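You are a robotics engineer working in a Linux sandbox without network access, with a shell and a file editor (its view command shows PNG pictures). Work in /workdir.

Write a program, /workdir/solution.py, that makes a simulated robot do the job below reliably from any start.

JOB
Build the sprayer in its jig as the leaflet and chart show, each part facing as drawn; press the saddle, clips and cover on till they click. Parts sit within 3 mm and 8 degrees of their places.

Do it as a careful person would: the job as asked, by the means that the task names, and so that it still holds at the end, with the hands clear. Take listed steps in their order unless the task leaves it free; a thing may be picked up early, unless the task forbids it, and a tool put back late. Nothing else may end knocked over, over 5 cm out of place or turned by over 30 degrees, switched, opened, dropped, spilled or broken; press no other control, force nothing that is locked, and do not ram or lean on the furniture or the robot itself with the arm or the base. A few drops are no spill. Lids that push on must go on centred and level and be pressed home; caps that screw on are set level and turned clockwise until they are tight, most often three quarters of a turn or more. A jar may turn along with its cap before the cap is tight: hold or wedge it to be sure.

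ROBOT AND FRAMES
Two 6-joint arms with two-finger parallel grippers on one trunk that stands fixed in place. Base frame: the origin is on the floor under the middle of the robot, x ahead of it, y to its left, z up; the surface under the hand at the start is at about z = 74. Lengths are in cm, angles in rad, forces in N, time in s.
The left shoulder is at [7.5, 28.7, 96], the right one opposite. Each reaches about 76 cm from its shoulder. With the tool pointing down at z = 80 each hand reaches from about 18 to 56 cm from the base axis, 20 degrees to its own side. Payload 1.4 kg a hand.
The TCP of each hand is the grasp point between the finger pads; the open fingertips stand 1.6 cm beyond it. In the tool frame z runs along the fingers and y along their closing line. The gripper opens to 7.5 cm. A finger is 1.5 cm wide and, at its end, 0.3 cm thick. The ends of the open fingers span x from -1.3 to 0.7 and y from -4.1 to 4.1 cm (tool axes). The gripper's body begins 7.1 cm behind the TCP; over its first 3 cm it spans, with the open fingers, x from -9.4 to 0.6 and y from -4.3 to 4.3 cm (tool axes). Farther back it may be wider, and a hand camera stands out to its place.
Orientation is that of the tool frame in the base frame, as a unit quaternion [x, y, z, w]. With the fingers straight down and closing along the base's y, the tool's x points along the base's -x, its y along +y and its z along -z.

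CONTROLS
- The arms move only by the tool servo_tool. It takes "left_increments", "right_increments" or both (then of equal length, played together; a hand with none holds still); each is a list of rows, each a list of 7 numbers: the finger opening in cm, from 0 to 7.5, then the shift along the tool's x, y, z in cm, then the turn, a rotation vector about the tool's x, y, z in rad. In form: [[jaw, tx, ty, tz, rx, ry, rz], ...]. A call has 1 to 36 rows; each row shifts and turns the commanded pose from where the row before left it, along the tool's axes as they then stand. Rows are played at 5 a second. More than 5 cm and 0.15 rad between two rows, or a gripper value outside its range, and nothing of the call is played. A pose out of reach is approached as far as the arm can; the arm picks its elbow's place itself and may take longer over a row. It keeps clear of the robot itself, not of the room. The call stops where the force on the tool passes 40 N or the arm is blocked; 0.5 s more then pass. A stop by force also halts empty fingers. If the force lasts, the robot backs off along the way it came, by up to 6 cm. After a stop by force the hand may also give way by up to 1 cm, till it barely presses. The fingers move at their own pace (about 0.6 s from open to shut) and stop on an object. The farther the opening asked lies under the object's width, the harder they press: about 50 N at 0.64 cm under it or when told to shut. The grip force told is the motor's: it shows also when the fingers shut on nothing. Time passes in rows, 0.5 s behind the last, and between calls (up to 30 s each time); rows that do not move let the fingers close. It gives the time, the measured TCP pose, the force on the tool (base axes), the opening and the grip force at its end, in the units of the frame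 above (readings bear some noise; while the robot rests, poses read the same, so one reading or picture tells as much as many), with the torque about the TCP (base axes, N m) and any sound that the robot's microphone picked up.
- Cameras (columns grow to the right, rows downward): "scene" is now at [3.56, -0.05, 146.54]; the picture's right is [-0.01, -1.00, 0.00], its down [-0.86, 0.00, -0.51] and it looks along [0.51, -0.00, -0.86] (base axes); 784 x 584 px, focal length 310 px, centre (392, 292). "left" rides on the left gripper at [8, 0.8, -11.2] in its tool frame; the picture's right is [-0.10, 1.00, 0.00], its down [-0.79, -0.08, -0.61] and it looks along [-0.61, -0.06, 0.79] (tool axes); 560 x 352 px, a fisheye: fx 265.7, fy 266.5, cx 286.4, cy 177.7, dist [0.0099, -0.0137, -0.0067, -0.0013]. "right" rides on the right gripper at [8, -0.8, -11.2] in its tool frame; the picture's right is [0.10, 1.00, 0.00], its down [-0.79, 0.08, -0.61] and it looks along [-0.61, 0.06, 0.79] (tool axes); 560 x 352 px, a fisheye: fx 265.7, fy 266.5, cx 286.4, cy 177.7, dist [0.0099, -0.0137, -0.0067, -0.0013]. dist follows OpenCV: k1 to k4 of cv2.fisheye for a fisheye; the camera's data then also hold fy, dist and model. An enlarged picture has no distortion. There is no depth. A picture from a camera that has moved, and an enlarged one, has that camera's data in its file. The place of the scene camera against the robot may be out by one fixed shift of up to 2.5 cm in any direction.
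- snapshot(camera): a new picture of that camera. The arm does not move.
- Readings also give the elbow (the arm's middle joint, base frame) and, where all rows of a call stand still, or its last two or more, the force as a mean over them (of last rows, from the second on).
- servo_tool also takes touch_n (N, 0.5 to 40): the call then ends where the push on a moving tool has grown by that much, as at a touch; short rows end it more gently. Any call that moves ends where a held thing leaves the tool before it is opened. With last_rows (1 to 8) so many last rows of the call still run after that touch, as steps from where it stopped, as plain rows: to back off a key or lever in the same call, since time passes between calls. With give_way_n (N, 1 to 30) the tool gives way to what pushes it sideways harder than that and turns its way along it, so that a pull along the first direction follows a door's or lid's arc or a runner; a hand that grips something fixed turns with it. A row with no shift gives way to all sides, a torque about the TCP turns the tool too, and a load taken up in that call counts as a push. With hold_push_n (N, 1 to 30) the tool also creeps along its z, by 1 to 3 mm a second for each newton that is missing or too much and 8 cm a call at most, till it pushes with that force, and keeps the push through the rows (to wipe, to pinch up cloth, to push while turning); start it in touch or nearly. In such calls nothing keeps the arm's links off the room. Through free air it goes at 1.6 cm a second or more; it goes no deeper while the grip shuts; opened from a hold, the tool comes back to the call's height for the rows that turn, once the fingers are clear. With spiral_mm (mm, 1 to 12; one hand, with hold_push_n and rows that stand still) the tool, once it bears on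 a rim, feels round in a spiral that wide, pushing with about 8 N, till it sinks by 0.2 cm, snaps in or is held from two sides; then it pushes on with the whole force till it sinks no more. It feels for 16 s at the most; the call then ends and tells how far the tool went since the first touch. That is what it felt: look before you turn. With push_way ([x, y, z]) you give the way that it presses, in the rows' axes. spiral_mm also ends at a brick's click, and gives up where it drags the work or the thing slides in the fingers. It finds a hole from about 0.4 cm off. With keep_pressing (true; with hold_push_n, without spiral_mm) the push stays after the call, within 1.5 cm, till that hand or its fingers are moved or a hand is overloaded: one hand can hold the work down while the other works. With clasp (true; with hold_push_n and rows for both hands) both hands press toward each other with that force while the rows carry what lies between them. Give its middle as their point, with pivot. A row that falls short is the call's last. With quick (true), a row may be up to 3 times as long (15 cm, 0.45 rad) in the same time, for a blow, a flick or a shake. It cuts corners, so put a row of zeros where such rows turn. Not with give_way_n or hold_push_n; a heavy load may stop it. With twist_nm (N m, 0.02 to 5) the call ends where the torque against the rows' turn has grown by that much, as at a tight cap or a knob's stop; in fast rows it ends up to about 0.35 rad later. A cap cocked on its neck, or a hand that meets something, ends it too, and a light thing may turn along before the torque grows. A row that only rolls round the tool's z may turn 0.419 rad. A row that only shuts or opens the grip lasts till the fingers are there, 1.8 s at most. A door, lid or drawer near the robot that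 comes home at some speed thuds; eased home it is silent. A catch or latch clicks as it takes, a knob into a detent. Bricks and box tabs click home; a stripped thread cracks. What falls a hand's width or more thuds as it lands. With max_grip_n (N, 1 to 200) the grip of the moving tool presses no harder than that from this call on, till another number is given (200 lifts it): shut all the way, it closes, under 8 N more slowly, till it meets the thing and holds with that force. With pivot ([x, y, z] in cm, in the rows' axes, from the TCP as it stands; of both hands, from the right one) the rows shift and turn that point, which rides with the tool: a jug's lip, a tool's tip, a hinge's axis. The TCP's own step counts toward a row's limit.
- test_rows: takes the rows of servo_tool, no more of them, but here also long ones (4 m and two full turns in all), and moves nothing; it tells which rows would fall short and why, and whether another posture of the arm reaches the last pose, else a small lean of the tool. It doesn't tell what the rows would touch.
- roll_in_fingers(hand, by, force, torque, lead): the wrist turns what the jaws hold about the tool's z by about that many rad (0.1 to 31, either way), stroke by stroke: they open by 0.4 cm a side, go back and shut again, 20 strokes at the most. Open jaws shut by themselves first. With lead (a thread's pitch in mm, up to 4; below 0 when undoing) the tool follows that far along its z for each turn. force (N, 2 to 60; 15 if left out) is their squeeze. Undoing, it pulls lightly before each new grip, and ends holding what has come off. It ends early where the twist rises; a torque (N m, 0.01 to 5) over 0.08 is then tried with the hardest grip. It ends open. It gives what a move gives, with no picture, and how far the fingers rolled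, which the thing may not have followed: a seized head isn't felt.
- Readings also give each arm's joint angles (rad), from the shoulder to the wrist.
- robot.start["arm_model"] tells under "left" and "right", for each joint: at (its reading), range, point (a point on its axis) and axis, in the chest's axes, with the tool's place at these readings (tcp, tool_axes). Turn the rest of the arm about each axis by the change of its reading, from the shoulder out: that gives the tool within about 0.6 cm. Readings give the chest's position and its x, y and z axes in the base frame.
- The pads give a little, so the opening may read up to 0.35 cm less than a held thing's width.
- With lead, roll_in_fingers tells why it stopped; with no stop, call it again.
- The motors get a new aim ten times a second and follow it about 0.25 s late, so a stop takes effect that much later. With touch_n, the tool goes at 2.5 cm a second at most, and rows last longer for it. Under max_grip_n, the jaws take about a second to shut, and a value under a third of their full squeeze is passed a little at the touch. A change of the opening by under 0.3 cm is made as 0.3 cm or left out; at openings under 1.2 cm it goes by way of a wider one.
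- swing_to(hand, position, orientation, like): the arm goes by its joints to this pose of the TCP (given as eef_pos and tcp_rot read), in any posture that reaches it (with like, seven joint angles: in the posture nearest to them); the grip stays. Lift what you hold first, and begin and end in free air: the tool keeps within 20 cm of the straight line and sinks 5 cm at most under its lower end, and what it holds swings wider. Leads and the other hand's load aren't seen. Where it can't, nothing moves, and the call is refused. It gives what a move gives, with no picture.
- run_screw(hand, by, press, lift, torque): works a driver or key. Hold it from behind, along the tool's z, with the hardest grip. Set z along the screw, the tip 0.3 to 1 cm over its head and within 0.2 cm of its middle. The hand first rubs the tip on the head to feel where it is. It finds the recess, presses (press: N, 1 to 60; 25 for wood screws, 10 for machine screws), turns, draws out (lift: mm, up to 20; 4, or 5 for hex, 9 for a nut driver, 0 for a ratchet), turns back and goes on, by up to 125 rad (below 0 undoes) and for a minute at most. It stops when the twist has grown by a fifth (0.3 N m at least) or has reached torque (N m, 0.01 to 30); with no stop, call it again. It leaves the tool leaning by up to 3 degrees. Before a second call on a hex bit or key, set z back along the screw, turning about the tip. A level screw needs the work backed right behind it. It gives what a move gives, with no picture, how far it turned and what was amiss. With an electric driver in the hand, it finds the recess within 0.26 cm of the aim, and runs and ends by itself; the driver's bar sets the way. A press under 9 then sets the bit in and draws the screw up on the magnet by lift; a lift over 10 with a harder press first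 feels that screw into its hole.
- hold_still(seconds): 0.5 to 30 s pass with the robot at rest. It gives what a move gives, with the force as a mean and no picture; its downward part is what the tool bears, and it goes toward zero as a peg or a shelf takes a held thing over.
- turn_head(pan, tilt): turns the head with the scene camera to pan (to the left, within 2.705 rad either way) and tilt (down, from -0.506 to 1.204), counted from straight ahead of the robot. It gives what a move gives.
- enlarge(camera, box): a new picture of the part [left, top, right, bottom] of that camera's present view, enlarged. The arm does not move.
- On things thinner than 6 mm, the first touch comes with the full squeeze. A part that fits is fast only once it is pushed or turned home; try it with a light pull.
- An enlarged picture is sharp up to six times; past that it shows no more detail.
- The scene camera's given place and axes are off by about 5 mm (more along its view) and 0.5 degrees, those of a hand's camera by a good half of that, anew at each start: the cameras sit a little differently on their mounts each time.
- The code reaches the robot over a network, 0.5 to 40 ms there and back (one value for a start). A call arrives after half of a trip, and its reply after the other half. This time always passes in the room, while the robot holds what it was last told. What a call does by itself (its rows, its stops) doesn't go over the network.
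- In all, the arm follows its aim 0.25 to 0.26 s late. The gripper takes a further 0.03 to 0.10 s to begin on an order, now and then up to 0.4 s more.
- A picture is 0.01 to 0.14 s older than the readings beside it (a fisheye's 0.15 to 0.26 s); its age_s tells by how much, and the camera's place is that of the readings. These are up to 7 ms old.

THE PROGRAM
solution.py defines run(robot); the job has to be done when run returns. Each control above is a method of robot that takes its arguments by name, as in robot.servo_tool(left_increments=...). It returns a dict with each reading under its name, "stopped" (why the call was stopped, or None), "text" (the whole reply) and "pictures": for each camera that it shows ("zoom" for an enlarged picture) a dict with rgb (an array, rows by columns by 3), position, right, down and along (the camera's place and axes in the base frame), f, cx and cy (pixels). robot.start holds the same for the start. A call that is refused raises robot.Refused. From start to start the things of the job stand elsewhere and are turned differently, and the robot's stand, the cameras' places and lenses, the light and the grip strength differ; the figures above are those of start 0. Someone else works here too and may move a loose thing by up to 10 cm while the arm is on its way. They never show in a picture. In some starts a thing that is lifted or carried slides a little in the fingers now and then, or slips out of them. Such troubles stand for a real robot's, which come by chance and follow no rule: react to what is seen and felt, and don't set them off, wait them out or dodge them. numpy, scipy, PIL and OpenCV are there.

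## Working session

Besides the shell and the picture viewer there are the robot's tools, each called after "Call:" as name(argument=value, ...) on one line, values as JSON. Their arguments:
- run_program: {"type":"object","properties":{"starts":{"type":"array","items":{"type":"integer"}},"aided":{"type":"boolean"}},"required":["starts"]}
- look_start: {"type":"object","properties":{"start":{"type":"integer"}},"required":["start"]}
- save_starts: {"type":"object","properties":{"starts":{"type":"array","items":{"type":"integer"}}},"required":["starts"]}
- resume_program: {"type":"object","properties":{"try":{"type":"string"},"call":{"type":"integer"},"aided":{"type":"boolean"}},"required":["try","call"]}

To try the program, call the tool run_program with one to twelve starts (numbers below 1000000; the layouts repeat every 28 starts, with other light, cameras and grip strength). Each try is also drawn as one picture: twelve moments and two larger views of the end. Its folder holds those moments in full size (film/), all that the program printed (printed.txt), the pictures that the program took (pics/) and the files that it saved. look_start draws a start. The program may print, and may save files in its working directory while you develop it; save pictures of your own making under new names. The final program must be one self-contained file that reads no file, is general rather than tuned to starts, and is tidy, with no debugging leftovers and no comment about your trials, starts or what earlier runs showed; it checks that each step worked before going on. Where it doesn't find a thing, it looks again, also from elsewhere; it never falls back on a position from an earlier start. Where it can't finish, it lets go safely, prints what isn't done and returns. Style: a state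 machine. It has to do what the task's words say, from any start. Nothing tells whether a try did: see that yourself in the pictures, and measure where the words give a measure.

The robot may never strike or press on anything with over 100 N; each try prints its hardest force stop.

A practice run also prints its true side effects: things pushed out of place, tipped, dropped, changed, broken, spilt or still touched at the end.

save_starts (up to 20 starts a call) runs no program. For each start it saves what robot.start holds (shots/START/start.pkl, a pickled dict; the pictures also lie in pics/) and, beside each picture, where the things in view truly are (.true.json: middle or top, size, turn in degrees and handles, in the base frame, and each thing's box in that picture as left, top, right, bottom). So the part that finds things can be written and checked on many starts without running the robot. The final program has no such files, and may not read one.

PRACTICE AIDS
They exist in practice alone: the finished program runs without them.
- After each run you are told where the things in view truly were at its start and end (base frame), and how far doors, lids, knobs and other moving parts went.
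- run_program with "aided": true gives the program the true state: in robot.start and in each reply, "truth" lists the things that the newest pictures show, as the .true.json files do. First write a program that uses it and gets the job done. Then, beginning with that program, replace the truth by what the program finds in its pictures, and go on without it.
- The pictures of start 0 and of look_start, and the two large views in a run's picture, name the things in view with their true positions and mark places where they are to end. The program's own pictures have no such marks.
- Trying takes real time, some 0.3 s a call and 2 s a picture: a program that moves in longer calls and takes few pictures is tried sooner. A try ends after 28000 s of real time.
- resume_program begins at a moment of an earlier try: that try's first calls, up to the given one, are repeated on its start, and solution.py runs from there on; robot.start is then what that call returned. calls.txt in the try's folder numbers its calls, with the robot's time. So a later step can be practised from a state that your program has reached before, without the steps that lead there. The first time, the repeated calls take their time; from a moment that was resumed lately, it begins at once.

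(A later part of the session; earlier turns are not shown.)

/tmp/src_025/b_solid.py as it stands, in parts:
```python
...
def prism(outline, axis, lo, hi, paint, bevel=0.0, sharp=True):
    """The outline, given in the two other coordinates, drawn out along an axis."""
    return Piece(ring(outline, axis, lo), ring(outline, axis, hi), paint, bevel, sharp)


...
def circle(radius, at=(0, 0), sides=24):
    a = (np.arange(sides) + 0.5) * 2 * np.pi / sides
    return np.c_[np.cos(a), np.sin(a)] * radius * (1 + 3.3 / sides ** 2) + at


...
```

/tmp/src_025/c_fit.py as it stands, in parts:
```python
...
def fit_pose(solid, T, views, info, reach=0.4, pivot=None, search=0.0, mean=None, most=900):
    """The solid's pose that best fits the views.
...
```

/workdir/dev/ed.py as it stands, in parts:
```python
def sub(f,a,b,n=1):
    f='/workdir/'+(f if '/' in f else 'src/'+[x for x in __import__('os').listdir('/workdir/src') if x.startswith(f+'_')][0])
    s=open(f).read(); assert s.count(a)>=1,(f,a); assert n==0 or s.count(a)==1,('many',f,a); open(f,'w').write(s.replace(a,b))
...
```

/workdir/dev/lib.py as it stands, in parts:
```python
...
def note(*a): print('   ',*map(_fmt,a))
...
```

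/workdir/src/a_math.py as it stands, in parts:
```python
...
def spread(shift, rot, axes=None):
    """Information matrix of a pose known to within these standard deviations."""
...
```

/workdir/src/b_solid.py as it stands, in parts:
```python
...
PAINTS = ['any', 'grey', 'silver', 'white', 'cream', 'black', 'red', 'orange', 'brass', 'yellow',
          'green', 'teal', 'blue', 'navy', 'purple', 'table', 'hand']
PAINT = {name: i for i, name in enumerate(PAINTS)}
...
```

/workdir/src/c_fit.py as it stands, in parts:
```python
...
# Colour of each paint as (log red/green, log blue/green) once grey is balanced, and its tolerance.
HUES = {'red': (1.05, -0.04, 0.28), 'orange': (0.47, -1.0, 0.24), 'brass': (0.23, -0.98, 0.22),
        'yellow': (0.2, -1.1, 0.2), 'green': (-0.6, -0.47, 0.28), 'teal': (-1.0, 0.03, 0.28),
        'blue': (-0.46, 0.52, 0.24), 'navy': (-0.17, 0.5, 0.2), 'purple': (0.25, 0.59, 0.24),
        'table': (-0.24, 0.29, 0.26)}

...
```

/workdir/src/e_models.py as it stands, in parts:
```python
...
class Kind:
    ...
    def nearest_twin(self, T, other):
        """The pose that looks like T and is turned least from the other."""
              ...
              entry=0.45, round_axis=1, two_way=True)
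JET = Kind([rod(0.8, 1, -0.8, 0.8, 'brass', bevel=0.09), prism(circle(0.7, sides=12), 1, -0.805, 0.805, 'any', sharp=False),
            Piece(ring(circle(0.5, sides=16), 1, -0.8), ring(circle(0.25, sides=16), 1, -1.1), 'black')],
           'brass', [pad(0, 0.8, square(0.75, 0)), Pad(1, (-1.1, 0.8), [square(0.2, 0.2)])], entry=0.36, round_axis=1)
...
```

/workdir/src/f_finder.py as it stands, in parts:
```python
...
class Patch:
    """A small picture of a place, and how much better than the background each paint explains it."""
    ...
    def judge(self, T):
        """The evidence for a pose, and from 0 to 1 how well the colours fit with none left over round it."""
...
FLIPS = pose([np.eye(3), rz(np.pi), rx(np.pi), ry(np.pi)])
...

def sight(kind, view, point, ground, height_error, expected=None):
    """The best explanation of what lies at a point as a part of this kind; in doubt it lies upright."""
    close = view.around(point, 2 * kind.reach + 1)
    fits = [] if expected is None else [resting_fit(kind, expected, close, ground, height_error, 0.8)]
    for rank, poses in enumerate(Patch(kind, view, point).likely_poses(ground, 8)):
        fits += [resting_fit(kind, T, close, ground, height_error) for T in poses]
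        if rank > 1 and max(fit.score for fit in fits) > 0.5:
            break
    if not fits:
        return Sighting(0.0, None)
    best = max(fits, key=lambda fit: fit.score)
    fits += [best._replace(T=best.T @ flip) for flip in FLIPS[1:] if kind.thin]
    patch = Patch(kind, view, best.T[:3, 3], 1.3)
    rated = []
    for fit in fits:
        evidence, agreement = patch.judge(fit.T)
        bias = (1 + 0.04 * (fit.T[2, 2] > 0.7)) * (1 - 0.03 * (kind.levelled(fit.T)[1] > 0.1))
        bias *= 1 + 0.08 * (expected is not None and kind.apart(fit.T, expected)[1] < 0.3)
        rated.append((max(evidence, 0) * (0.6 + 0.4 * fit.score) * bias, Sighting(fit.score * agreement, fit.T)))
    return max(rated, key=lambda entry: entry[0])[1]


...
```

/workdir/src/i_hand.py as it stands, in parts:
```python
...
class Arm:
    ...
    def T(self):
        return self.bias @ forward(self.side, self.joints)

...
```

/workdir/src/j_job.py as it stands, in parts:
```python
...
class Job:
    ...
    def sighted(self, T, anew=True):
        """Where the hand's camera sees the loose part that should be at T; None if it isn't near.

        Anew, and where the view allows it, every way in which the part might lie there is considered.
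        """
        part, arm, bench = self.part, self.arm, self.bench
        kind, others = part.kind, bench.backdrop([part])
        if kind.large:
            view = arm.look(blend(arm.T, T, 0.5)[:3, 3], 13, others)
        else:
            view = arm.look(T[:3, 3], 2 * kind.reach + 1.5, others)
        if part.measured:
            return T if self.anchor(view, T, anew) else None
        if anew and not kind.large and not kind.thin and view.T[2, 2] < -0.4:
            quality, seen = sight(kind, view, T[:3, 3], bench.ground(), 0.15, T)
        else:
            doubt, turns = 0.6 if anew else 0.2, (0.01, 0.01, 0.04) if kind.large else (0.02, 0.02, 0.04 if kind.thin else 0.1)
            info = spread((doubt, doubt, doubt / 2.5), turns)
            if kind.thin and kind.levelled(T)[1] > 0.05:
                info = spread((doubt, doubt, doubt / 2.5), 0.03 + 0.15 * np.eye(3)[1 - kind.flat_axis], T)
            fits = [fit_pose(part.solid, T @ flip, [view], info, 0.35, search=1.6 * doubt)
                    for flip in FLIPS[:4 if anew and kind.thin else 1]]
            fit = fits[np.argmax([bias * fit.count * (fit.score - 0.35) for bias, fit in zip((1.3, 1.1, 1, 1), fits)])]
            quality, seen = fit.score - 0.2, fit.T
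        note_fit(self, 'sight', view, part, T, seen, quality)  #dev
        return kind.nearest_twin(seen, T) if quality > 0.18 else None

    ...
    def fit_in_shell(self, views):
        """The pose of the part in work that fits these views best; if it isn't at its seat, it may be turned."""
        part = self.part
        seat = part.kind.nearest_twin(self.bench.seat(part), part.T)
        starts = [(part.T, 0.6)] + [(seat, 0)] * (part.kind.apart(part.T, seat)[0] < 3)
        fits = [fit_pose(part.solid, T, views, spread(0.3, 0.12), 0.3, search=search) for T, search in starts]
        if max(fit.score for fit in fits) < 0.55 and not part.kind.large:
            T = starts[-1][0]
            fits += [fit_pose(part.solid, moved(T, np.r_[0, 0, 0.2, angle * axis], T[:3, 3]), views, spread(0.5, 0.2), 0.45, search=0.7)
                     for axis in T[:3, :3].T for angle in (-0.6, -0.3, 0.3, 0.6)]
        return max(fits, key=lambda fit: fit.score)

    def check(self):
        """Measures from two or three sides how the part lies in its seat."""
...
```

```bash
cd /workdir/dev; cat ed.py; cat > e1.py <<'E'
from ed import *
sub('b',"'table', 'hand']","'table', 'hand', 'olive']")
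sub('c',"'brass': (0.23, -0.98, 0.22),","'brass': (0.16, -0.8, 0.33),")
sub('c',"        'table': (-0.24, 0.29, 0.26)}","        'table': (-0.24, 0.29, 0.26), 'olive': (-0.12, -0.48, 0.65)}")
sub('e',"prism(circle(0.7, sides=12), 1, -0.805, 0.805, 'any', sharp=False),","prism(circle(0.79), 1, -0.805, 0.805, 'olive', sharp=False),")
sub('f','''def sight(kind, view''','''def faced(kind, T, views):
    """The pose T; for the jet, turned end for end if the views show its nose at the other end."""
    if kind is not JET:
        return T
    patches, rated = [Patch(kind, view, T[:3, 3], 1.3) for view in views], []
    for start in (T, T @ FLIPS[1]):
        fit = fit_pose(kind.solid, start, views, spread(0.15, 0.03), 0.35, search=0.3)
        rated.append(fit.count * (fit.score - 0.35) + sum(patch.judge(fit.T)[0] for patch in patches) / 17)
    note('faced', rated[0] - rated[1])  #dev
    return T @ FLIPS[1] if rated[1] > rated[0] + 1 else T


def sight(kind, view''')
sub('j',"        return kind.nearest_twin(seen, T) if quality > 0.18 else None","        return kind.nearest_twin(faced(kind, seen, [view]), T) if quality > 0.18 else None")
sub('j',"        return max(fits, key=lambda fit: fit.score)\n\n    def check","        fit = max(fits, key=lambda fit: fit.score)\n        return fit._replace(T=faced(part.kind, fit.T, views))\n\n    def check")
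E
python3 e1.py; cat sum.py | head -40; cat lg.sh; cat tr.py
```

```text
def sub(f,a,b,n=1):
    f='/workdir/'+(f if '/' in f else 'src/'+[x for x in __import__('os').listdir('/workdir/src') if x.startswith(f+'_')][0])
    s=open(f).read(); assert s.count(a)>=1,(f,a); assert n==0 or s.count(a)==1,('many',f,a); open(f,'w').write(s.replace(a,b))
def between(f,a,b,new):
    f='/workdir/'+(f if '/' in f else 'src/'+[x for x in __import__('os').listdir('/workdir/src') if x.startswith(f+'_')][0])
    s=open(f).read(); i=s.index(a); j=s.index(b,i) if b else len(s); open(f,'w').write(s[:i]+new+s[j:])
import sys,glob,re,collections
for d in sorted(sum((glob.glob('/workdir/runs/%s*'%a) for a in sys.argv[1:]),[])):
    L=open(d+'/log.txt').read().split('\n');H=[l.split(None,4) for l in L if re.match(r'\d',l)]
    c=collections.Counter((h[3],h[4].split()[-1] if len(h)>4 and h[4].strip() else '') for h in H)
    odd=['%s:%s%s'%(s,p,'x%d'%n if n>1 else '') for (s,p),n in c.items() if s in('let_go','search','lay_aside','mend','pinch','recover') or (s in('insert','press') and n>1+(p=='clip')) or (s=='grasp' and n>2+2*(p in('clip','board')))]
    print(d.split('/')[-1],H[-1][:4],' '.join(odd))
    for l in L:
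        m=re.match(r' +FINAL (.*) \[(.*)\] yaw (\S+) tilt (\S+)',l)
        if m:
            v=[float(x) for x in m[2].split()];v=[v[0]-.09,v[1]-.08,v[2]-.02];yaw=(int(m[3])+90)%180-90
            if sum(x*x for x in v)**.5>.2 or abs(yaw)>3 or int(m[4])>4 and not re.search('motor$|filter|jet|y cell',m[1]): print('   ',l.strip())
        elif re.search('STOPPED|NO PLAN|ROUGH|REPLY.*(thud|leav|left|slip|crack)',l): print('   ',l.strip()[:160])
#!/bin/bash
# lg.sh RUN from to [extra-filter]
awk -v a=$2 -v b=$3 '/^[0-9]/{n=$1} n>=a&&n<=b' /workdir/runs/$1*/log.txt | grep -v " step \|^[0-9]* t=.* \(choose\|carry\|grasp\|approach\|plan\|release\|accept\) ${4:+\|$4}" | sed 's/ real=[0-9]*//; s/ s-\?[0-9.]*%//; s/^    */ /; s/-0\.00\+ /0 /g; s/\([0-9]\.[0-9]\)0\([] ]\)/\1\2/g; s/\b0\.\([0-9]\)/.\1/g' | cut -c1-130
import sys
from lib import *
run=runname(sys.argv[1]);L=calls(run)
off=int(open('/workdir/runs/%s/log.txt'%run).read().split()[0]);a,b=int(sys.argv[2]),int(sys.argv[3])
last={}
for n,(name,k,r,tag) in enumerate(L):
    n+=off
    if not a<=n<=b: continue
    s=''
    for x in r.get('truth') or []:
        if any(w in x['name'] for w in sys.argv[4:]):
            d='%s %s y%.0f t%d'%(x['name'].split()[-2][:5],x['centre'],x['yaw'],x['tilt'])
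            s+=' | '+d
    h=[h for h in('left','right') if h+'_increments' in k]
    if h: s=' %s rows%d p%s F%s gap%.2f'%(h[0][0],len(k[h[0]+'_increments']),r[h[0]+'_eef_pos'],r[h[0]+'_contact_force'],r[h[0]+'_finger_gap'])+s
    if h or '-a' in sys.argv: print(n,name[:5],s)
```

```bash
cd /workdir/dev; grep -n "brass jet" ../runs/029_start40/log.txt | head -3; ./lg.sh 029_start40 325 420 | cut -c1-190 | head -90
```

```text
239:327 t=465 real=691 plan brass jet
241:327 t=465 real=692 approach brass jet
245:342 t=487 real=711 grasp brass jet
 FINAL inline filter [.14 .17 .04] yaw 180 tilt 23
 L w1.6 c11.6 [63.19 52.06 75.94] t38 az60 r8 sl1.9 -> [59.57 -1.47 79.61] t40 az-71 r15 sl1.9 seat
 329 sight .33 [.02 -.05 -.27] [2.4 -.9 -3.4] 
 331 sight .32 [.01 .2 -.01] [1.0 -.5 .8] 
 reach [.06 .02 .18] [.0 -.6 .7] open 1.80
 gap 1.47 1.6 F [4.1 1.3 -.1]
 345 held .35 [-.14 -.01 .04] [-.1 .1 -.1] n80
346 t=497 align brass jet
 347 held .4 [.021 .002 -.024] [0 .1 -.0] n74
 348 base .28 [.33 -.02 .33] [.6 0 -.3] n742
 348 base .29 [.32 .03 .36] [.8 0 -.5] n724
 348 base .55 [.56 -.24 .16] [.3 .4 .2] n166
 align [1.01 -.31 -.37] [.002 0 -.038]
 353 held .33 [.070 -.001 -.062] [.0 .1 .0] n47
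 353 base .22 [.17 -.04 .13] [0 -.1 -.0] n310
 align [.01 -.07 .19] [.05 .0 .18]
355 t=505 insert brass jet
 push [-.13 .06 .2] [-9.7 4.9 3.5]
 push [-.25 .11 -.04] [.8 .0 2.7]
 360 held .33 [-.016 -.001 .024] [0 0 -.000] n49
 360 base .28 [.11 -.04 -.05] [.1 -.1 -.1] n293
 inserted rise .32 [-.25 .08 .26]
 released 2.07 [.29 -.04 .3]
 TRUTH brass jet [.17 .07 .04] yaw 1 tilt 27
364 t=518 check brass jet
 366 base .73 [-.21 -.2 -.09] [-.6 -.4 -1.4] n786
 369 base .74 [-.01 -.18 -.11] [-.1 .5 -1.2] n842
 369 placed0 .69 [.15 .11 -.04] [23.5 .3 2.6] n145
 CHECK brass jet .19 23.63
 372 base .69 [-.1 -.34 -.01] [-.2 .4 -1.3] n1154
 372 placed0 .59 [.1 .1 .0] [22.9 .3 1.4] n237
 CHECK brass jet .14 22.92
372 t=533 mend brass jet
 R w2.4 c5.1 [58.65 -2.17 79.93] t33 az15 r0 sl2.8 -> [36.67 3.77 76.93] t33 az15 r0 sl15.6 table ROUGH
 376 base .8 [-.16 -.2 -.13] [.0 .6 -1.3] n938
 378 base .82 [-.02 .23 -.0] [-.1 -.1 .0] n390
 reach [.011 -.058 -.080] [-2.5 -1.3 -.2] open .80
 gap .0 2.4 F [-.8 -1.1 1.3]
387 t=558 let_go brass jet
390 t=562 relocate brass jet
390 t=562 check brass jet
 392 base .79 [.32 -.02 .15] [0 -.1 1.0] n946
 395 base .74 [.05 .01 -.18] [.1 .2 -.1] n912
 395 placed0 .64 [.11 .09 .0] [23.9 .3 -1.0] n175
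 CHECK brass jet .14 23.96
 398 base .79 [.15 -.12 -.15] [.2 .6 -.0] n1026
 398 placed0 .65 [.13 .08 -.04] [21.2 .3 -2.5] n270
 CHECK brass jet .16 21.34
398 t=575 mend brass jet
 L w2.4 c5.9 [58.51 -1.87 79.82] t42 az0 r0 sl2.9 -> [36.66 3.34 76.85] t42 az30 r0 sl15.6 table ROUGH
 402 base .76 [.31 -.03 .06] [.0 .4 .0] n876
 404 base .67 [.05 .2 -.03] [.2 .2 .2] n400
 reach [.053 .048 -.008] [1.6 -.6 1.2] open .80
 REPLY 599.4 stopped in row 1 (left hand): the held thing left the tool; the commanded pose is now the measured one [] ['stopped i
 STOPPED Stopped('stopped in row 1 (left hand): the held thing left the tool; the commanded pose is now the measured one') gap .0 
413 t=599 recover brass jet
415 t=603 check brass jet
 417 base .73 [.12 -.1 .21] [-.2 -.2 .3] n883
 421 base .68 [.01 -.01 -.1] [.0 .4 .1] n794
 421 placed0 .7 [.088 .016 .002] [22.0 .3 23.9] n177
 CHECK brass jet .09 32.54
 424 base .77 [.03 .15 -.18] [.1 .1 .1] n767
 424 placed0 .61 [.087 .019 -.006] [22.4 .3 22.8] n272
 CHECK brass jet .09 31.96
```

```bash
cd /workdir/dev; cat ov2.py; ls ../runs/029_start40/ov | grep -E "^0?3(4[5-9]|5|60)"; python3 ov2.py 3 420 1 029_40:348:base 029_40:353:base 029_40:360:base
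```

```text
import sys,glob,cv2,numpy as np
from util import sheet
cols=int(sys.argv[1]);k=int(sys.argv[2]);crop=float(sys.argv[3]);ims=[];lab=[]
for a in sys.argv[4:]:
    r,n,w=a.split(':')
    for f in sorted(glob.glob('/workdir/runs/%s/ov/%05d_%s*'%(r.replace('_','_start'),int(n),w)))[-1:]:
        im=cv2.imread(f)[...,::-1];h,w_=im.shape[:2];c=int(h*(1-crop)/2);d=int(w_*(1-crop)/2)
        ims.append(cv2.resize(im[c:h-c,d:w_-d],(k,k*(h-2*c)//(w_-2*d)),interpolation=cv2.INTER_AREA));lab.append(a)
sheet(ims,cols,labels=lab)
```

```bash
cd /workdir; cat src/h_plan.py
```

```text
# ---------------------------------------------------------------- ways to hold a part

Grips = namedtuple('Grips', 'T width cost')
TIP, WIDE_OPEN = FINGER[0, 0], 7.5
FINGER_CORNERS = np.array([(x, share * outer, z, share) for z, back, front, _, outer in FINGER[:4]
                           for x in (back, front) for share in (0, 1)])


def patch_points(patches):
    grids = [np.meshgrid(*(np.linspace(lo, hi, 1 + round((hi - lo) / 0.14)) for lo, hi in patch)) for patch in patches]
    return np.vstack([np.stack(grid, -1).reshape(-1, 2) for grid in grids])


@functools.cache
def skin_points(solid):
    """Points along all edges of a solid."""
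    step = 0.5 if solid.radius > 8 else 0.25
    counts = 2 + (np.linalg.norm(solid.edges[:, 1] - solid.edges[:, 0], axis=1) / step).astype(int)
    points = np.vstack([np.linspace(a, b, n) for (a, b), n in zip(solid.edges, counts)])
    return points[np.unique(np.rint(1.5 * points / step), axis=0, return_index=True)[1]]


def under_finger(x, z, grow):
    """Whether points lie within a finger's outline, grown by so much."""
    return (z < TIP + grow) & (x < finger_at(z, 2) + grow) & (x > finger_at(z, 1) - 1.3 * grow)


def finger_places(kind, face, own, weight, width):
    """Good places (x, z, cost) of the TCP on a face; all points are given along the tool's axes."""
    step = 0.8 if kind.large else 0.35
    sideways = np.arange(math.floor(face[:, 0].min() / step), face[:, 0].max() / step + 1.5) * step
    depths = np.arange(face[:, 2].min() + 0.26, min(face[:, 2].max() + 0.8, face[:, 2].min() + 5.5), 0.2) - TIP
    x0, z0 = (a.reshape(-1, 1) for a in np.meshgrid(sideways, depths))
    x, z = face[:, 0] - x0, face[:, 2] - z0
    touch, sure = under_finger(x, z, 0) & (z > -1), under_finger(x, z, -0.22) & (z > -1)
    count = np.maximum(touch.sum(1), 1)
    middle = touch @ face[:, ::2] / count[:, None]
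    size = np.sqrt(np.maximum(touch @ (face[:, ::2] ** 2).sum(1) / count - (middle ** 2).sum(1), 1e-4))
    lever = np.linalg.norm(middle - weight[::2], axis=1)
    cost = (0.35 / size + 1.2 * (1 - sure.sum(1) / count) ** 2 + 0.25 * np.abs(middle[:, 1] - z0[:, 0] - 1.0)
            + (0.12 * (lever + abs(weight[1])) if kind.large else 0.5 * lever))
    cost += 0.6 * (width < 0.3) * np.maximum(0, 2.2 - x.max(1))
    rows = np.flatnonzero((sure.sum(1) > 1) & (size > 0.17))
    aside = np.abs(own[:, 1]) - width / 2
    near = (aside > 0.03) & (aside < 3.2)
    x, z = own[near, 0] - x0[rows], own[near, 2] - z0[rows]
    beside = aside[near] < finger_at(z, 4) + 0.55
    cost[rows] += 1.0 * (under_finger(x, z, 0.5) & beside).any(1)
    rows = rows[~(under_finger(x, z, 0.28) & beside).any(1)]
    rows = rows[np.argsort(cost[rows])]
    rows = rows[cost[rows] < cost[rows].min(initial=9) + 1.6]
    return [(x0[k, 0], z0[k, 0], cost[k]) for depth in depths for k in rows[z0[rows, 0] == depth][:4]]


@functools.cache
def grips_of(kind):
    """Tool poses in the part's frame that hold it, their widths, and a cost that is low for firm ones."""
    found = []
    for pad, flip, pitch in itertools.product(kind.pads, (1, -1), np.arange(48) * np.pi / 24):
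        u, v = np.delete(np.eye(3), pad.axis, 0)
        y, z = flip * np.eye(3)[pad.axis], math.cos(pitch) * u + math.sin(pitch) * v
        if kind.large and z[2] > -0.6:
            continue
        rot, width = np.c_[np.cross(y, z), y, z], pad.span[1] - pad.span[0]
        centre = np.eye(3)[pad.axis] * sum(pad.span) / 2
        points = patch_points(pad.patches) @ [u, v] + centre, skin_points(kind.body), kind.weight_at
        by_edges = kind.thin and width > 1
        for x, depth, cost in finger_places(kind, *((p - centre) @ rot for p in points), width):
            found.append((pose(rot, centre + rot @ (x, 0, depth)), width, cost + 2.5 * by_edges))
    return Grips(*map(np.array, zip(*found)))


def finger_cloud(width, spare, points=FINGER_POINTS):
    """Points over the room that both fingers need to open from a width by so much a side."""
    y = width / 2 + points[:, 1] + spare * points[:, 3]
    return np.vstack([np.c_[points[:, 0], way * y, points[:, 2]] for way in (-1, 1)])


def crowding(relief, points, levels):
    """For each set of points: infinite where the first margin isn't kept, else a cost for the others."""
    cost = np.where(relief.sunk(points, levels[0][0]) > -levels[0][1], np.inf, 0)
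    rows = np.flatnonzero(cost == 0)
    for margin, weight in levels[1:]:
        cost[rows] += weight * np.clip(relief.sunk(points[rows], margin) / margin + 1, 0, 1)
    return cost


def in_chunks(rows):
    return np.array_split(rows, 1 + len(rows) // 1000)


def posture_cost(side, tools, relief):
    """How awkward tool poses are for an arm: its reach, its joints' ends, its camera's view, room for its body."""
    q, slack = inverse(side, tools)
    margin = np.minimum(q - JOINT_LO, JOINT_HI - (0, 0, 0, 0.12, 0, 0) - q).min(-1)
    camera_height = tools[:, 2, :3] @ camera_mount(side)[:3, 3]
    cost = (np.where((slack > 0.7) & (margin > 0.09), 0, np.inf) + 0.45 * np.maximum(0, 3.2 - slack) ** 2
            + 12 * np.maximum(0, 0.35 - margin) ** 2 + 1.5 * (1 + tools[:, 2, 2]) + 3 * tools[:, 2, 1] ** 2
            + 0.2 * np.maximum(0, 6.5 - camera_height) + 0.06 * np.maximum(0, -side * tools[:, 1, 3] - 8))
    for rows in in_chunks(np.flatnonzero(np.isfinite(cost))):
        cost[rows] += crowding(relief, apply(tools[rows], BODY_POINTS[side]), [(0.5, 0.4), (1.5, 1.2)])
    return cost


def finger_cost(tools, widths, spare, relief, points=FINGER_POINTS):
    """How crowded the fingers are in these tool poses."""
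    cost = np.zeros(len(tools))
    for width in np.unique(widths):
        rows = np.flatnonzero(widths == width)
        cost[rows] = crowding(relief, apply(tools[rows], finger_cloud(width, spare, FINGER_CORNERS[:8])), [(0, 0.05)])
        for chunk in in_chunks(rows[cost[rows] == 0]):
            cloud = apply(tools[chunk], finger_cloud(width, spare, points))
            cost[chunk] = crowding(relief, cloud, [(0, 0.05), (0.2, 2.0), (0.5, 0.6)])
    return cost


# ---------------------------------------------------------------- planning a part's way to its seat

Move = namedtuple('Move', 'side grip width target stop cost rough', defaults=[False])
ARMS = (1, -1)
PICK_SPARE, RELEASE_SPARE, PRESS_GAP = 0.4, 0.22, 0.45
REGRIP_COST, GOOD_ENOUGH = 3.0, 7.0
LEAN = 10 * DEG


def least(values, groups, count):
    """The least of the values in each numbered group, along the last axis."""
    out = np.full(values.shape[:-1] + (count,), np.inf)
    for row, source in zip(out.reshape(-1, count), values.reshape(len(out.reshape(-1, count)), -1)):
        np.minimum.at(row, groups, source)
    return out


class Place:
    """Poses of a part that would all do, each at an extra cost, and the wanted grips that come from above."""

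    def __init__(self, kind, poses, extras=0.0, wanted=True):
        grips, ups = grips_of(kind), poses[:, 2, :3].T
        fit = (grips.T[:, :3, 2] @ ups < -0.55) & (np.abs(grips.T[:, :3, 1] @ ups) < 0.72)
        self.grip, self.variant = np.nonzero(fit & np.reshape(wanted, (-1, 1)))
        self.poses, self.count = poses, len(grips.T)
        self.tools, self.widths = poses[self.variant] @ grips.T[self.grip], grips.width[self.grip]
        self.entries = np.tile(np.broadcast_to(extras, len(poses))[self.variant], (2, 1))

    def rate(self, relief, spare):
        """The cost of holding the part here, by arm and grip."""
        self.entries += [posture_cost(side, self.tools, relief) for side in ARMS]
        rows = np.flatnonzero(np.isfinite(self.entries).any(0))
        self.entries[:, rows] += finger_cost(self.tools[rows], self.widths[rows], spare, relief)
        return least(self.entries, self.grip, self.count)

    def pose_for(self, arm, grip):
        rows = np.flatnonzero(self.grip == grip)
        return self.poses[self.variant[rows[self.entries[arm, rows].argmin()]]]


class Stand(Place):
    """A way to lie on a level surface, to be tried quickly at many stations; like grips are tried as one."""

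    def __init__(self, kind, poses, extras, spare):
        super().__init__(kind, poses, extras)
        self.extras = extras
        room = finger_cost(shifted(self.tools, TABLE_Z * EZ), self.widths, spare, Relief(), FINGER_CORNERS)
        rows = np.flatnonzero(np.isfinite(room))
        self.grip, self.own = self.grip[rows], self.entries[0, rows] + room[rows]
        looks = np.rint(np.c_[self.tools[rows, :3, 1] * 9, self.tools[rows, :3, 2] * 12, self.tools[rows, :2, 3] / 3])
        _, first, self.group = np.unique(looks, axis=0, return_index=True, return_inverse=True)
        self.tools, self.group = self.tools[rows[first]], self.group.ravel()
        self.variant = self.widths = self.entries = None

    def postures(self, arm, groups, stations, relief):
        tools = (stations[:, None] @ self.tools[groups]).reshape(-1, 4, 4)
        return posture_cost(ARMS[arm], tools, relief).reshape(len(stations), len(groups))

    def by_station(self, grip_costs, stations, relief):
        """The least cost at each station, given what each arm and grip costs elsewhere."""
        best = np.full(len(stations), np.inf)
        for arm, costs in enumerate(least(self.own + grip_costs[:, self.grip], self.group, len(self.tools))):
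            groups = np.flatnonzero(np.isfinite(costs))
            groups = groups[np.argsort(costs[groups])[:200]]
            best = np.minimum(best, (self.postures(arm, groups, stations, relief) + costs[groups]).min(1, initial=np.inf))
        return best

    def by_grip(self, station_costs, stations, relief):
        """The least cost of each arm and grip, given what each station costs afterwards."""
        rows = np.argsort(station_costs)[:80]
        groups = np.arange(len(self.tools))
        costs = np.array([(self.postures(arm, groups, stations[rows], relief) + station_costs[rows, None]).min(0, initial=np.inf)
                          for arm in (0, 1)])
        return least(self.own + costs[:, self.group], self.grip, self.count)


@functools.lru_cache(2)
def stands_of(kind):
    """For each steady way to lie: how the part may be put down so, and how taken up."""
    stands = []
    for lie in kind.lies:
        rest = kind.lying(lie)
        corners, weight = apply(rest, kind.solid.corners), apply(rest, kind.weight_at)
        foot = cv2.convexHull(corners[corners[:, 2] < 0.03, :2].astype(np.float32))
        footing = cv2.pointPolygonTest(foot, tuple(weight[:2].tolist()), True) / weight[2]
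        rolls = kind.round_axis is not None and abs(lie[2, kind.round_axis]) < 0.5
        if footing > 0.25 or rolls or kind.large:
            leans = [np.eye(3)] + [spin(axis, way * 0.2) for axis in (0, 1) for way in (-1, 1)
                                   if footing > 0.5 and kind.round_axis is None and not kind.large]
            put = np.concatenate([kind.lying(lean @ lie) @ kind.twins for lean in leans])
            extras = np.repeat([0.0] + [1.2] * (len(leans) - 1), len(kind.twins)) + 1.0 * (footing < 0.4 and not rolls)
            stands.append((Stand(kind, put, extras, PICK_SPARE), Stand(kind, rest @ kind.twins, 0.0, PICK_SPARE)))
    return [(put, take) for put, take in stands if len(put.tools) and len(take.tools)]


def stations_for(kind, bench, relief, parking):
    """Frames on free level spots, turned every way; for parking, away from the jig."""
    step = 4.0 if kind.large else 1.0
    spots = np.stack(np.meshgrid(np.arange(24, 62, step), np.arange(-50, 50, step), TABLE_Z), -1).reshape(-1, 3)
    turns = pose(rz(np.arange(24) * np.pi / 12))
    if kind.large:
        stations = (pose(at=spots)[:, None] @ turns).reshape(-1, 4, 4)
        feet = apply(stations, skin_points(kind.solid)[::12])
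        free = (relief.under(feet, 1.5).max(1) < TABLE_Z + 0.1) & (bench.on_table(feet).min(1) > 1)
        return stations[free][::1 + free.sum() // 400]
    radius = round(kind.reach + 1.2, 1)
    spots[:, 2] = relief.under(spots, radius)
    free = (spots[:, 2] - relief.under(spots, -radius) < 0.1) & (spots[:, 2] < TABLE_Z + 1.1)
    free &= bench.on_table(spots) > radius + 1.5
    if parking:
        free &= (np.abs(apply(inv(bench.jig), spots)[:, :2]) > (11.3 + radius, 13.1 + radius)).any(1)
    spots = spots[free]
    merit = (sum(2.0 * (relief.under(spots, radius + more) < spots[:, 2] + 1.1) for more in (1.5, 3.0))
             - 0.12 * np.abs(spots[:, 0] - 38) - 0.04 * np.abs(spots[:, 1]))
    chosen = []
    for spot in spots[np.argsort(-merit)]:
        if len(chosen) < 10 and all(norm(spot - other) > 8 for other in chosen):
            chosen.append(spot)
    return (pose(at=np.reshape(chosen, (-1, 1, 3))) @ turns).reshape(-1, 4, 4)


def seat_place(part, bench):
    """Where the hand may let go of a part: in its seat, or a little above it."""
    kind, seat = part.kind, bench.seat(part)
    rises = [0.0] if kind.large else [0.0, 0.15, 0.3, 0.45, 0.6][:5 if kind is JET else 4 if kind.snaps else 3]
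    poses = np.concatenate([shifted(seat, rise * EZ) @ kind.twins for rise in rises])
    return Place(kind, poses, np.repeat(5 * np.array(rises), len(kind.twins)))


def leaning_poses(kind, jig):
    """Poses in which a board leans with one end on a block of the jig, facing either way."""
    poses, height = [], kind.body.hi[2]
    for (_, face, way, span), facing in itertools.product(BLOCKS[:2], (0, np.pi)):
        gap = 0.1 + (min(BLOCK_HEIGHT, 2 * height) - height) * LEAN
        rot = rx(way * LEAN) @ rz(facing + np.pi / 2 * (kind is CHARGER))
        poses.append(jig @ pose(rot, (span[0] + 0.8 - kind.body.hi.max(), face + way * (BLOCK_THICKNESS + gap), height)))
    return poses


def plan_move(part, bench, start, before=(), aside=False):
    """The next move of a part toward its seat, by way of free spots if need be; None if there is none.

    start is what it costs to take the part, by arm and grip. With aside, the part is not seated by this move.
    With before, these parts are to be built in first, and the part only gets out of their way.
    """
    kind, grips = part.kind, grips_of(part.kind)
    now = bench.relief([part])
    later = bench.relief([part, *before], before) if before else now
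    if not np.isfinite(start).any():
        return None

    def cheapest(place, costs, stop):
        arm, grip = np.unravel_index((start + costs).argmin(), start.shape)
        total = start[arm, grip] + costs[arm, grip]
        if np.isfinite(total):
            return [Move(ARMS[arm], grips.T[grip], grips.width[grip], place.pose_for(arm, grip), stop, total)]
        return []

    seat = seat_place(part, bench)
    onward = direct = seat.rate(later, RELEASE_SPARE) + 3.0 * (kind.thin & (grips.width > 1))
    moves = [] if before or aside else cheapest(seat, onward, 'seat')
    if moves and moves[0].cost < GOOD_ENOUGH:
        return moves[0]
    for T in leaning_poses(kind, bench.jig) if kind.thin and not before else ():
        block = Place(kind, T[None])
        holding = block.rate(now, PICK_SPARE)
        costs = holding + (holding + grips.cost + direct).min() + REGRIP_COST
        moves += cheapest(block, costs, 'block')
        onward = np.minimum(onward, costs)
    both = bench.relief([part], before) if before else now
    stations = stations_for(kind, bench, both, bool(before))
    for _ in range(3 if len(stations) and not (kind.thin and aside) else 0):
        onward = onward + grips.cost + REGRIP_COST
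        ahead = [(put, take, take.by_station(onward, stations, later)) for put, take in stands_of(kind)]
        ahead = [entry for entry in ahead if np.isfinite(entry[2]).any()]
        trials = []
        for put, take, rest in ahead:
            rows = np.flatnonzero(np.isfinite(rest))
            totals = put.by_station(start, stations[rows], now) + rest[rows]
            trials += [(total, stations[k], put, take) for total, k in zip(totals, rows) if np.isfinite(total)]
        tried = []
        for total, station, put, take in sorted(trials, key=lambda trial: trial[0]):
            if len(tried) > 11 or total > min([move.cost for move in moves], default=np.inf) - 0.3:
                break
            if sum(norm(station[:3, 3] - other[:3, 3]) < 1 for other in tried) < 3:
                tried.append(station)
                leaving = Place(kind, station @ take.poses, wanted=np.isfinite(onward).any(0))
                arriving = Place(kind, station @ put.poses, put.extras, np.isfinite(start).any(0))
                rest = (leaving.rate(later, PICK_SPARE) + onward).min()
                moves += cheapest(arriving, arriving.rate(now, PICK_SPARE) + rest, 'table')
        if moves or not ahead:
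            break
        onward = np.min([put.by_grip(rest, stations, later) for put, _, rest in ahead], 0)
    return min(moves, key=lambda move: move.cost, default=None)


def unlike(A, B):
    """How far poses are from others, with a radian counted as 2 cm."""
    change = inv(A) @ B
    angle = np.arccos(np.clip((np.trace(change[..., :3, :3], axis1=-2, axis2=-1) - 1) / 2, -1, 1))
    return np.linalg.norm(change[..., :3, 3], axis=-1) + 2 * angle


def grip_gaps(kind, grip):
    """How unlike this grip each known one is, for each twin of the part."""
    return unlike(grips_of(kind).T, (kind.twins @ grip)[:, None])


def pick_costs(part, relief):
    """The ways to take a loose part where it lies, and their cost by arm and grip."""
    source = Place(part.kind, part.T @ part.kind.twins)
    return source, source.rate(relief, PICK_SPARE) + grips_of(part.kind).cost


def must_move_early(part, bench, before):
    """Whether a part lies where the shell is to go, or will be hard to get at once those before it are built in."""
    room = Relief([(SHELL.solid, bench.seat(bench.shell))])
    if (room.under(apply(part.T, part.solid.corners), 2.5) > TABLE_Z + 0.1).any():
        return True
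    if room.under(part.T[:3, 3], 16) < TABLE_Z + 0.1:
        return False
    later = pick_costs(part, bench.relief([part, *before], before))[1].min()
    return later > 5 and later >= pick_costs(part, bench.relief([part]))[1].min() + 1.5


def plan_fetch(part, bench, before):
    """A move that takes a part across its middle, however it is turned, and sets it down on a free spot."""
    kind, relief = part.kind, bench.relief([part])
    corners = apply(part.T, kind.body.corners)
    foot = np.r_[part.middle()[:2], corners[:, 2].min()]
    heights = np.arange(0.1, max(0.15, np.ptp(corners[:, 2]) - 0.5), 0.15)
    yaw, tilt, height = (a.ravel() for a in np.meshgrid(np.arange(48) * np.pi / 24, np.arange(-21, 58, 3) * DEG, heights))
    rots = rz(yaw) @ ry(-tilt) @ DOWN
    tips = rots @ (FINGER[0, 1], 0, TIP)
    tips[:, 2] = np.minimum(tips[:, 2], rots[:, 2] @ (FINGER[0, 2], 0, TIP))
    spans = (corners - foot) @ rots[:, :, 1].T
    widths = np.round(np.ptp(spans, axis=0) + 0.2, 1)
    tools = pose(rots, foot + height[:, None] * EZ - tips + rots[:, :, 1] * (spans.max(0) + spans.min(0))[:, None] / 2)
    axis = np.abs(part.T[2, :3]).argmin() if kind.round_axis is None else kind.round_axis
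    skew = np.arcsin(np.abs(rots[:, :, 1] @ part.T[:3, axis]).clip(0, 1))
    own = (8 * np.minimum(skew, np.pi / 2 - skew) ** 2 + 1.5 * height + np.where(widths < WIDE_OPEN - 0.3, 0, np.inf)
           + finger_cost(tools, widths, PICK_SPARE, relief))
    stations = stations_for(kind, bench, bench.relief([part], before), True)
    targets, moves = stations @ shifted(part.T, -foot), []
    for side in ARMS if len(stations) else ():
        costs = own + posture_cost(side, tools, relief)
        for other, grip in part.failures:
            costs += 2.0 * (other == side) * np.clip(1.5 - unlike(tools, part.T @ grip), 0, 1)
        for k in np.argsort(costs)[:min(12, np.isfinite(costs).sum())]:
            grip = inv(part.T) @ tools[k]
            there = (posture_cost(side, targets @ grip, relief) + np.linspace(0, 2, len(targets))
                     + finger_cost(targets @ grip, widths[[k] * len(targets)], PICK_SPARE, relief))
            moves.append(Move(side, grip, widths[k], targets[there.argmin()], 'table', costs[k] + there.min(), True))
    return min((move for move in moves if np.isfinite(move.cost)), key=lambda move: move.cost, default=None)


def plan_pick(part, bench, before):
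    """The pose in which a loose part is taken and its next move; grips like those that failed are avoided."""
    kind, grips = part.kind, grips_of(part.kind)
    source, start = pick_costs(part, bench.relief([part]))
    for side, grip in part.failures:
        start[ARMS.index(side)] += 2.0 * np.clip(1.5 - grip_gaps(kind, grip).min(0), 0, 1)
    move = plan_move(part, bench, start, before)
    if move is None:
        return part.T, None if kind.large else plan_fetch(part, bench, before)
    return source.pose_for(ARMS.index(move.side), np.abs(grips.T - move.grip).sum((1, 2)).argmin()), move


def plan_put_down(part, bench, side, grip):
    """A move that lays aside a part that is already held, and the twin of the part that it is meant for."""
    gaps = grip_gaps(part.kind, grip)
    start = np.full((2, gaps.shape[1]), np.inf)
    start[ARMS.index(side)] = np.where(gaps.min(0) < gaps.min() + 0.6, 10 * gaps.min(0), np.inf)
    move = plan_move(part, bench, start, aside=True)
    return move and part.kind.nearest_twin(inv(grip), inv(move.grip)), move


# ---------------------------------------------------------------- postures for looking and pressing

def tool_turns(side, point):
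    """Many ways to turn a hand that works at a point, with its fingers more or less down."""
    heading = math.atan2(*(point - shoulder(side))[1::-1])
    tilt, roll, yaw = (a.ravel() * DEG for a in np.meshgrid(np.arange(-30, 61, 5), (-20, 0, 20), np.arange(-105, 106, 15)))
    return rz(heading) @ ry(-tilt) @ rx(roll) @ rz(yaw) @ DOWN


def plan_view(point, relief, distance, sides, earlier=(), facing=np.zeros(3)):
    """An arm and a pose from which its camera looks freely down at a point.

    The line of sight is unlike the earlier ones, and shows a face that has the normal facing.
    """
    options = []
    for side in sides:
        rots, mount = tool_turns(side, point), camera_mount(side)
        rays = rots @ mount[:3, :3] @ unit((0, -0.2, 1))
        eyes = point - distance * rays
        tools = pose(rots, eyes - rots @ mount[:3, 3])
        line = point - rays[:, None] * np.arange(1.5, 9, 0.3)[:, None]
        cost = posture_cost(side, tools, relief) + 5 * rays[:, 2] + 4 * np.clip(relief.sunk(line, 0.3) + 0.5, 0, 1.5)
        cost += crowding(relief, apply(tools, finger_cloud(4, 0, FINGER_CORNERS)), [(1.2, 1.5)])
        cost += sum(7 * np.clip(1 - np.linalg.norm(rays - ray, axis=1) / 0.9, 0, 1) for ray in earlier)
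        cost -= 6 * np.minimum(np.abs(rays @ facing), 0.6)
        options.append((cost.min() + 1.5 * (side != sides[0]), side, tools[cost.argmin()]))
    cost, side, tool = min(options, key=lambda option: option[0])
    return (side, tool) if np.isfinite(cost) else None


def plan_press(point, relief, across):
    """An arm and a pose in which its fingertips stand on a point and pressing twists its wrist least.

    Tips that bear on both sides of the point, in the direction across, are preferred.
    """
    options, tips = [], finger_cloud(PRESS_GAP, 0, FINGER_CORNERS[:4])
    yaw, tilt = (a.ravel() * DEG for a in np.meshgrid(np.arange(0, 360, 15), np.arange(-30, 46, 5)))
    for side in ARMS:
        rots = np.concatenate([tool_turns(side, point), rz(yaw) @ ry(-tilt) @ DOWN])
        corners = tips @ np.swapaxes(rots, 1, 2)
        bearing = np.exp(-(corners[..., 2:] - corners[..., 2:].min(1, keepdims=True)) / 0.08)
        bearing /= bearing.sum(1, keepdims=True)
        offsets = (corners * bearing).sum(1)
        stance = np.sqrt((((corners - offsets[:, None]) @ across) ** 2 * bearing[..., 0]).sum(1))
        offsets[:, 2] = corners[..., 2].min(1)
        tools = pose(rots, point - offsets)
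        _, joints, axes = chain(side, inverse(side, tools)[0])
        levers = np.linalg.norm(np.cross(axes, point - joints)[:, 3:, 2], axis=1)
        cost = (posture_cost(side, tools, relief) + 0.25 * levers - 10 * np.minimum(stance, 0.35)
                + finger_cost(shifted(tools, 0.3 * EZ), np.full(len(tools), PRESS_GAP), 0, relief))
        options.append((cost.min(), side, tools[cost.argmin()]))
    cost, side, tool = min(options, key=lambda option: option[0])
    return (side, tool) if np.isfinite(cost) else None
```

View /tmp/a.png

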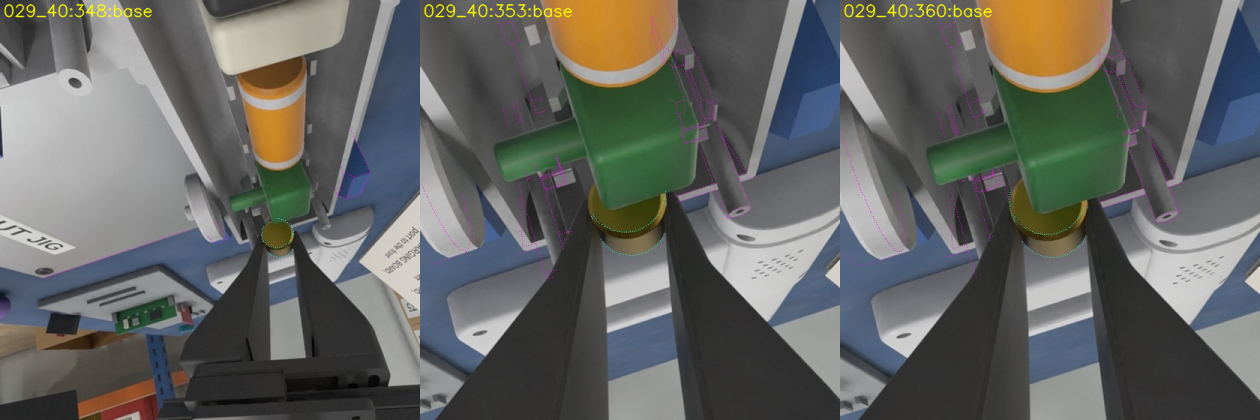

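```bash
cd /workdir/dev; ls ../runs/029_start40/ov | awk -F_ '$1>=345&&$1<=360'; cat notes.py | sed -n 1,60p | cut -c1-220
```

```text
00345_held.jpg
00347_held.jpg
00348_base.jpg
00353_base.jpg
00353_held.jpg
00360_base.jpg
00360_held.jpg


# ---- development notes (not part of the final program)
import os as _os, io as _io, json as _js, glob as _gl
cv2.setNumThreads(1)
_OPT = _js.load(open('/workdir/dev/opt.json'))
_T0 = _tm.time()
def _fmt(a):
    if isinstance(a, np.ndarray): return '[' + ' '.join(('%.2f' if abs(a).max() > .09 else '%.3f') % x for x in a.ravel()) + ']'
    return '%.2f' % a if isinstance(a, float) else str(a)
def note(*a):
    with open('log.txt', 'a') as f: print('   ', *map(_fmt, a), file=f)
def _named():
    return {id(v): k for k, v in globals().items() if isinstance(v, (Kind, Solid, type))}
class _P(_pk.Pickler):
    def persistent_id(s, o):
        return 'robot' if isinstance(o, Recorder) else s.names.get(id(o))
class _U(_pk.Unpickler):
    def persistent_load(s, k): return s.robot if k == 'robot' else globals()[k]
def checkpoint(job, state):
    import zlib
    r = job.robot
    with open('log.txt', 'a') as f:
        print('%d t=%.0f real=%.0f %s %s' % (r.n, r.t, _tm.time() - _T0, state.__name__, job.part.name if job.part else ''), file=f)
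    _os.makedirs('states', exist_ok=True)
    b = _io.BytesIO(); p = _P(b); p.names = _named()
    p.names.update({id(k.solid): n + '.solid' for n, k in globals().items() if isinstance(k, Kind)})
    p.dump((job, state.__name__, {h: {k: v for k, v in q.items()} for h, q in r.start['pictures'].items() if h != 'scene'} if 0 else None))
    name = 'states/%05d.pkl' % r.n
    if not _os.path.exists(name): open(name, 'wb').write(zlib.compress(b.getvalue(), 1))
    stop = _OPT.get('stop')
    if stop and state.__name__ == 'choose' and any(p.built and p.name == stop for p in job.bench.parts): raise SystemExit
    if _os.path.exists('/workdir/dev/halt'): raise SystemExit
def load_state(path, robot):
    import zlib
    u = _U(_io.BytesIO(zlib.decompress(open(path, 'rb').read()))); u.robot = robot
    u.persistent_load = lambda k: robot if k == 'robot' else eval(k, globals())
    return u.load()
def resumed(robot):
    try:
        if robot.start['t'] == 0:
            job = Job(robot); job.run(job.set_up)
        else:
            run, n = _OPT['resume']; robot.n = n
            job, state, _ = load_state('/workdir/runs/%s/states/%05d.pkl' % (run, n), robot)
            _arm = globals()['Arm']; globals()['Arm'] = lambda *a: None
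            fresh = Job(robot); globals()['Arm'] = _arm
            for o, new in [(job, fresh), (job.bench, Bench())] + [(p, Part(p.name, p.kind)) for p in job.bench.parts]:
                for k, v in vars(new).items(): vars(o).setdefault(k, v)
            exec(_OPT.get('patch', ''), dict(globals(), job=job))
            if _OPT.get('x'): exec(open('/workdir/dev/' + _OPT['x']).read(), dict(globals(), job=job))
            job.run(getattr(job, _OPT.get('state') or state))
    except SystemExit:
        print('halted')
    print('calls', robot.n, 'sim', robot.t, 'real', round(_tm.time() - _T0))
    return True
def _draw(view, things):
    im = np.clip((view.raw * np.float32(view.gain) / 255) ** .8 * 255, 0, 255).astype(np.uint8)
    for s, T, col in things:
        for p in visible_edges(s, T, view, step=3, most=4000).pixels:
```

```bash
cd /workdir/dev; cat > an.py <<'E'
import sys,glob,re,collections
import numpy as np
S=collections.defaultdict(list)
for d in sorted(sum((glob.glob('/workdir/runs/%s*'%a) for a in sys.argv[1:]),[])):
    st=None;G=collections.OrderedDict()
    for l in open(d+'/log.txt'):
        if re.match(r'\d',l): h=l.split(None,4);st=(h[3],h[4].strip() if len(h)>4 else '',h[0])
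        m=re.match(r' +(\d+) base (\S+) .* n(\d+)',l)
        if m: G.setdefault((st,m[1]),[]).append((float(m[2]),int(m[3])))
    for (st,n),v in G.items():
        b=max(v);S[st[0]].append(b[0])
        if b[0]<0.42 or (len(v)>2 and st[0]=='align'): print(d[-10:],st[:2],n,v)
for k,v in S.items(): print(k,len(v),np.percentile(v,[1,5,25,50]).round(2))
E
python3 an.py 027 029
```

```text
27_start11 ('align', 'near cell clip') 836 [(0.49, 463), (0.43, 474), (0.41, 597), (0.48, 625)]
27_start11 ('align', 'vented cover') 1042 [(0.34, 209), (0.49, 200), (0.79, 262)]
27_start12 ('align', 'inline filter') 307 [(0.35, 254)]
27_start12 ('align', 'brass jet') 370 [(0.35, 125)]
27_start12 ('align', 'brass jet') 376 [(0.27, 155)]
27_start12 ('insert', 'brass jet') 386 [(0.23, 126)]
27_start12 ('insert', 'brass jet') 398 [(0.33, 142)]
27_start12 ('insert', 'brass jet') 410 [(0.33, 140)]
27_start12 ('insert', 'brass jet') 422 [(0.34, 145)]
27_start12 ('insert', 'brass jet') 436 [(0.34, 133)]
27_start12 ('align', 'brass jet') 516 [(0.37, 480)]
27_start12 ('approach', 'brass jet') 605 [(0.23, 325)]
27_start13 ('align', 'brass jet') 422 [(0.24, 536)]
27_start13 ('insert', 'brass jet') 431 [(0.26, 545)]
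27_start13 ('align', 'vented cover') 1005 [(0.38, 217), (0.37, 223), (0.84, 164)]
27_start13 ('align', 'vented cover') 1011 [(0.34, 218)]
27_start13 ('insert', 'vented cover') 1028 [(0.35, 104)]
027_start5 ('align', 'vented cover') 836 [(0.39, 183)]
027_start7 ('align', 'vented cover') 1070 [(0.29, 222), (0.4, 194), (0.74, 242)]
027_start7 ('align', 'vented cover') 1076 [(0.37, 149)]
027_start7 ('insert', 'vented cover') 1090 [(0.36, 59)]
027_start8 ('align', 'control board') 621 [(0.49, 893), (0.47, 898), (0.57, 325)]
027_start8 ('align', 'vented cover') 970 [(0.32, 219), (0.31, 214), (0.71, 212)]
029_start0 ('align', 'vented cover') 943 [(0.45, 219), (0.43, 212), (0.69, 155)]
029_start0 ('align', 'vented cover') 947 [(0.36, 177)]
029_start0 ('insert', 'vented cover') 953 [(0.39, 165)]
029_start0 ('insert', 'vented cover') 966 [(0.32, 184)]
29_start15 ('align', 'vented cover') 1005 [(0.33, 209), (0.37, 181), (0.48, 168), (0.48, 169)]
29_start15 ('align', 'vented cover') 1017 [(0.39, 151)]
29_start15 ('insert', 'vented cover') 1029 [(0.39, 79)]
29_start18 ('align', 'vented cover') 1107 [(0.43, 180), (0.43, 180), (0.84, 231)]
29_start18 ('align', 'vented cover') 1119 [(0.41, 165)]
29_start19 ('align', 'vented cover') 1112 [(0.33, 204), (0.32, 215), (0.65, 182)]
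29_start19 ('align', 'vented cover') 1116 [(0.38, 214)]
29_start32 ('align', 'vented cover') 1070 [(0.4, 212), (0.49, 207), (0.86, 284)]
29_start34 ('align', 'far cell clip') 710 [(0.44, 516), (0.18, 641), (0.73, 380)]
29_start34 ('align', 'vented cover') 949 [(0.36, 224), (0.36, 223), (0.84, 186)]
29_start34 ('insert', 'vented cover') 962 [(0.38, 66)]
29_start40 ('align', 'inlet valve') 259 [(0.48, 1033), (0.48, 1028), (0.45, 270), (0.37, 331)]
29_start40 ('align', 'brass jet') 348 [(0.28, 742), (0.29, 724), (0.55, 166)]
29_start40 ('align', 'brass jet') 353 [(0.22, 310)]
29_start40 ('insert', 'brass jet') 360 [(0.28, 293)]
29_start40 ('approach', 'brass jet') 479 [(0.25, 408)]
29_start40 ('pinch', 'brass jet') 530 [(0.11, 609), (0.1, 428), (0.11, 286), (0.16, 284)]
align 573 [0.36 0.56 0.7  0.75]
insert 326 [0.32 0.44 0.66 0.73]
check 657 [0.54 0.6  0.69 0.74]
press 73 [0.51 0.53 0.58 0.7 ]
approach 58 [0.24 0.57 0.72 0.76]
pinch 3 [0.17 0.2  0.34 0.53]
```

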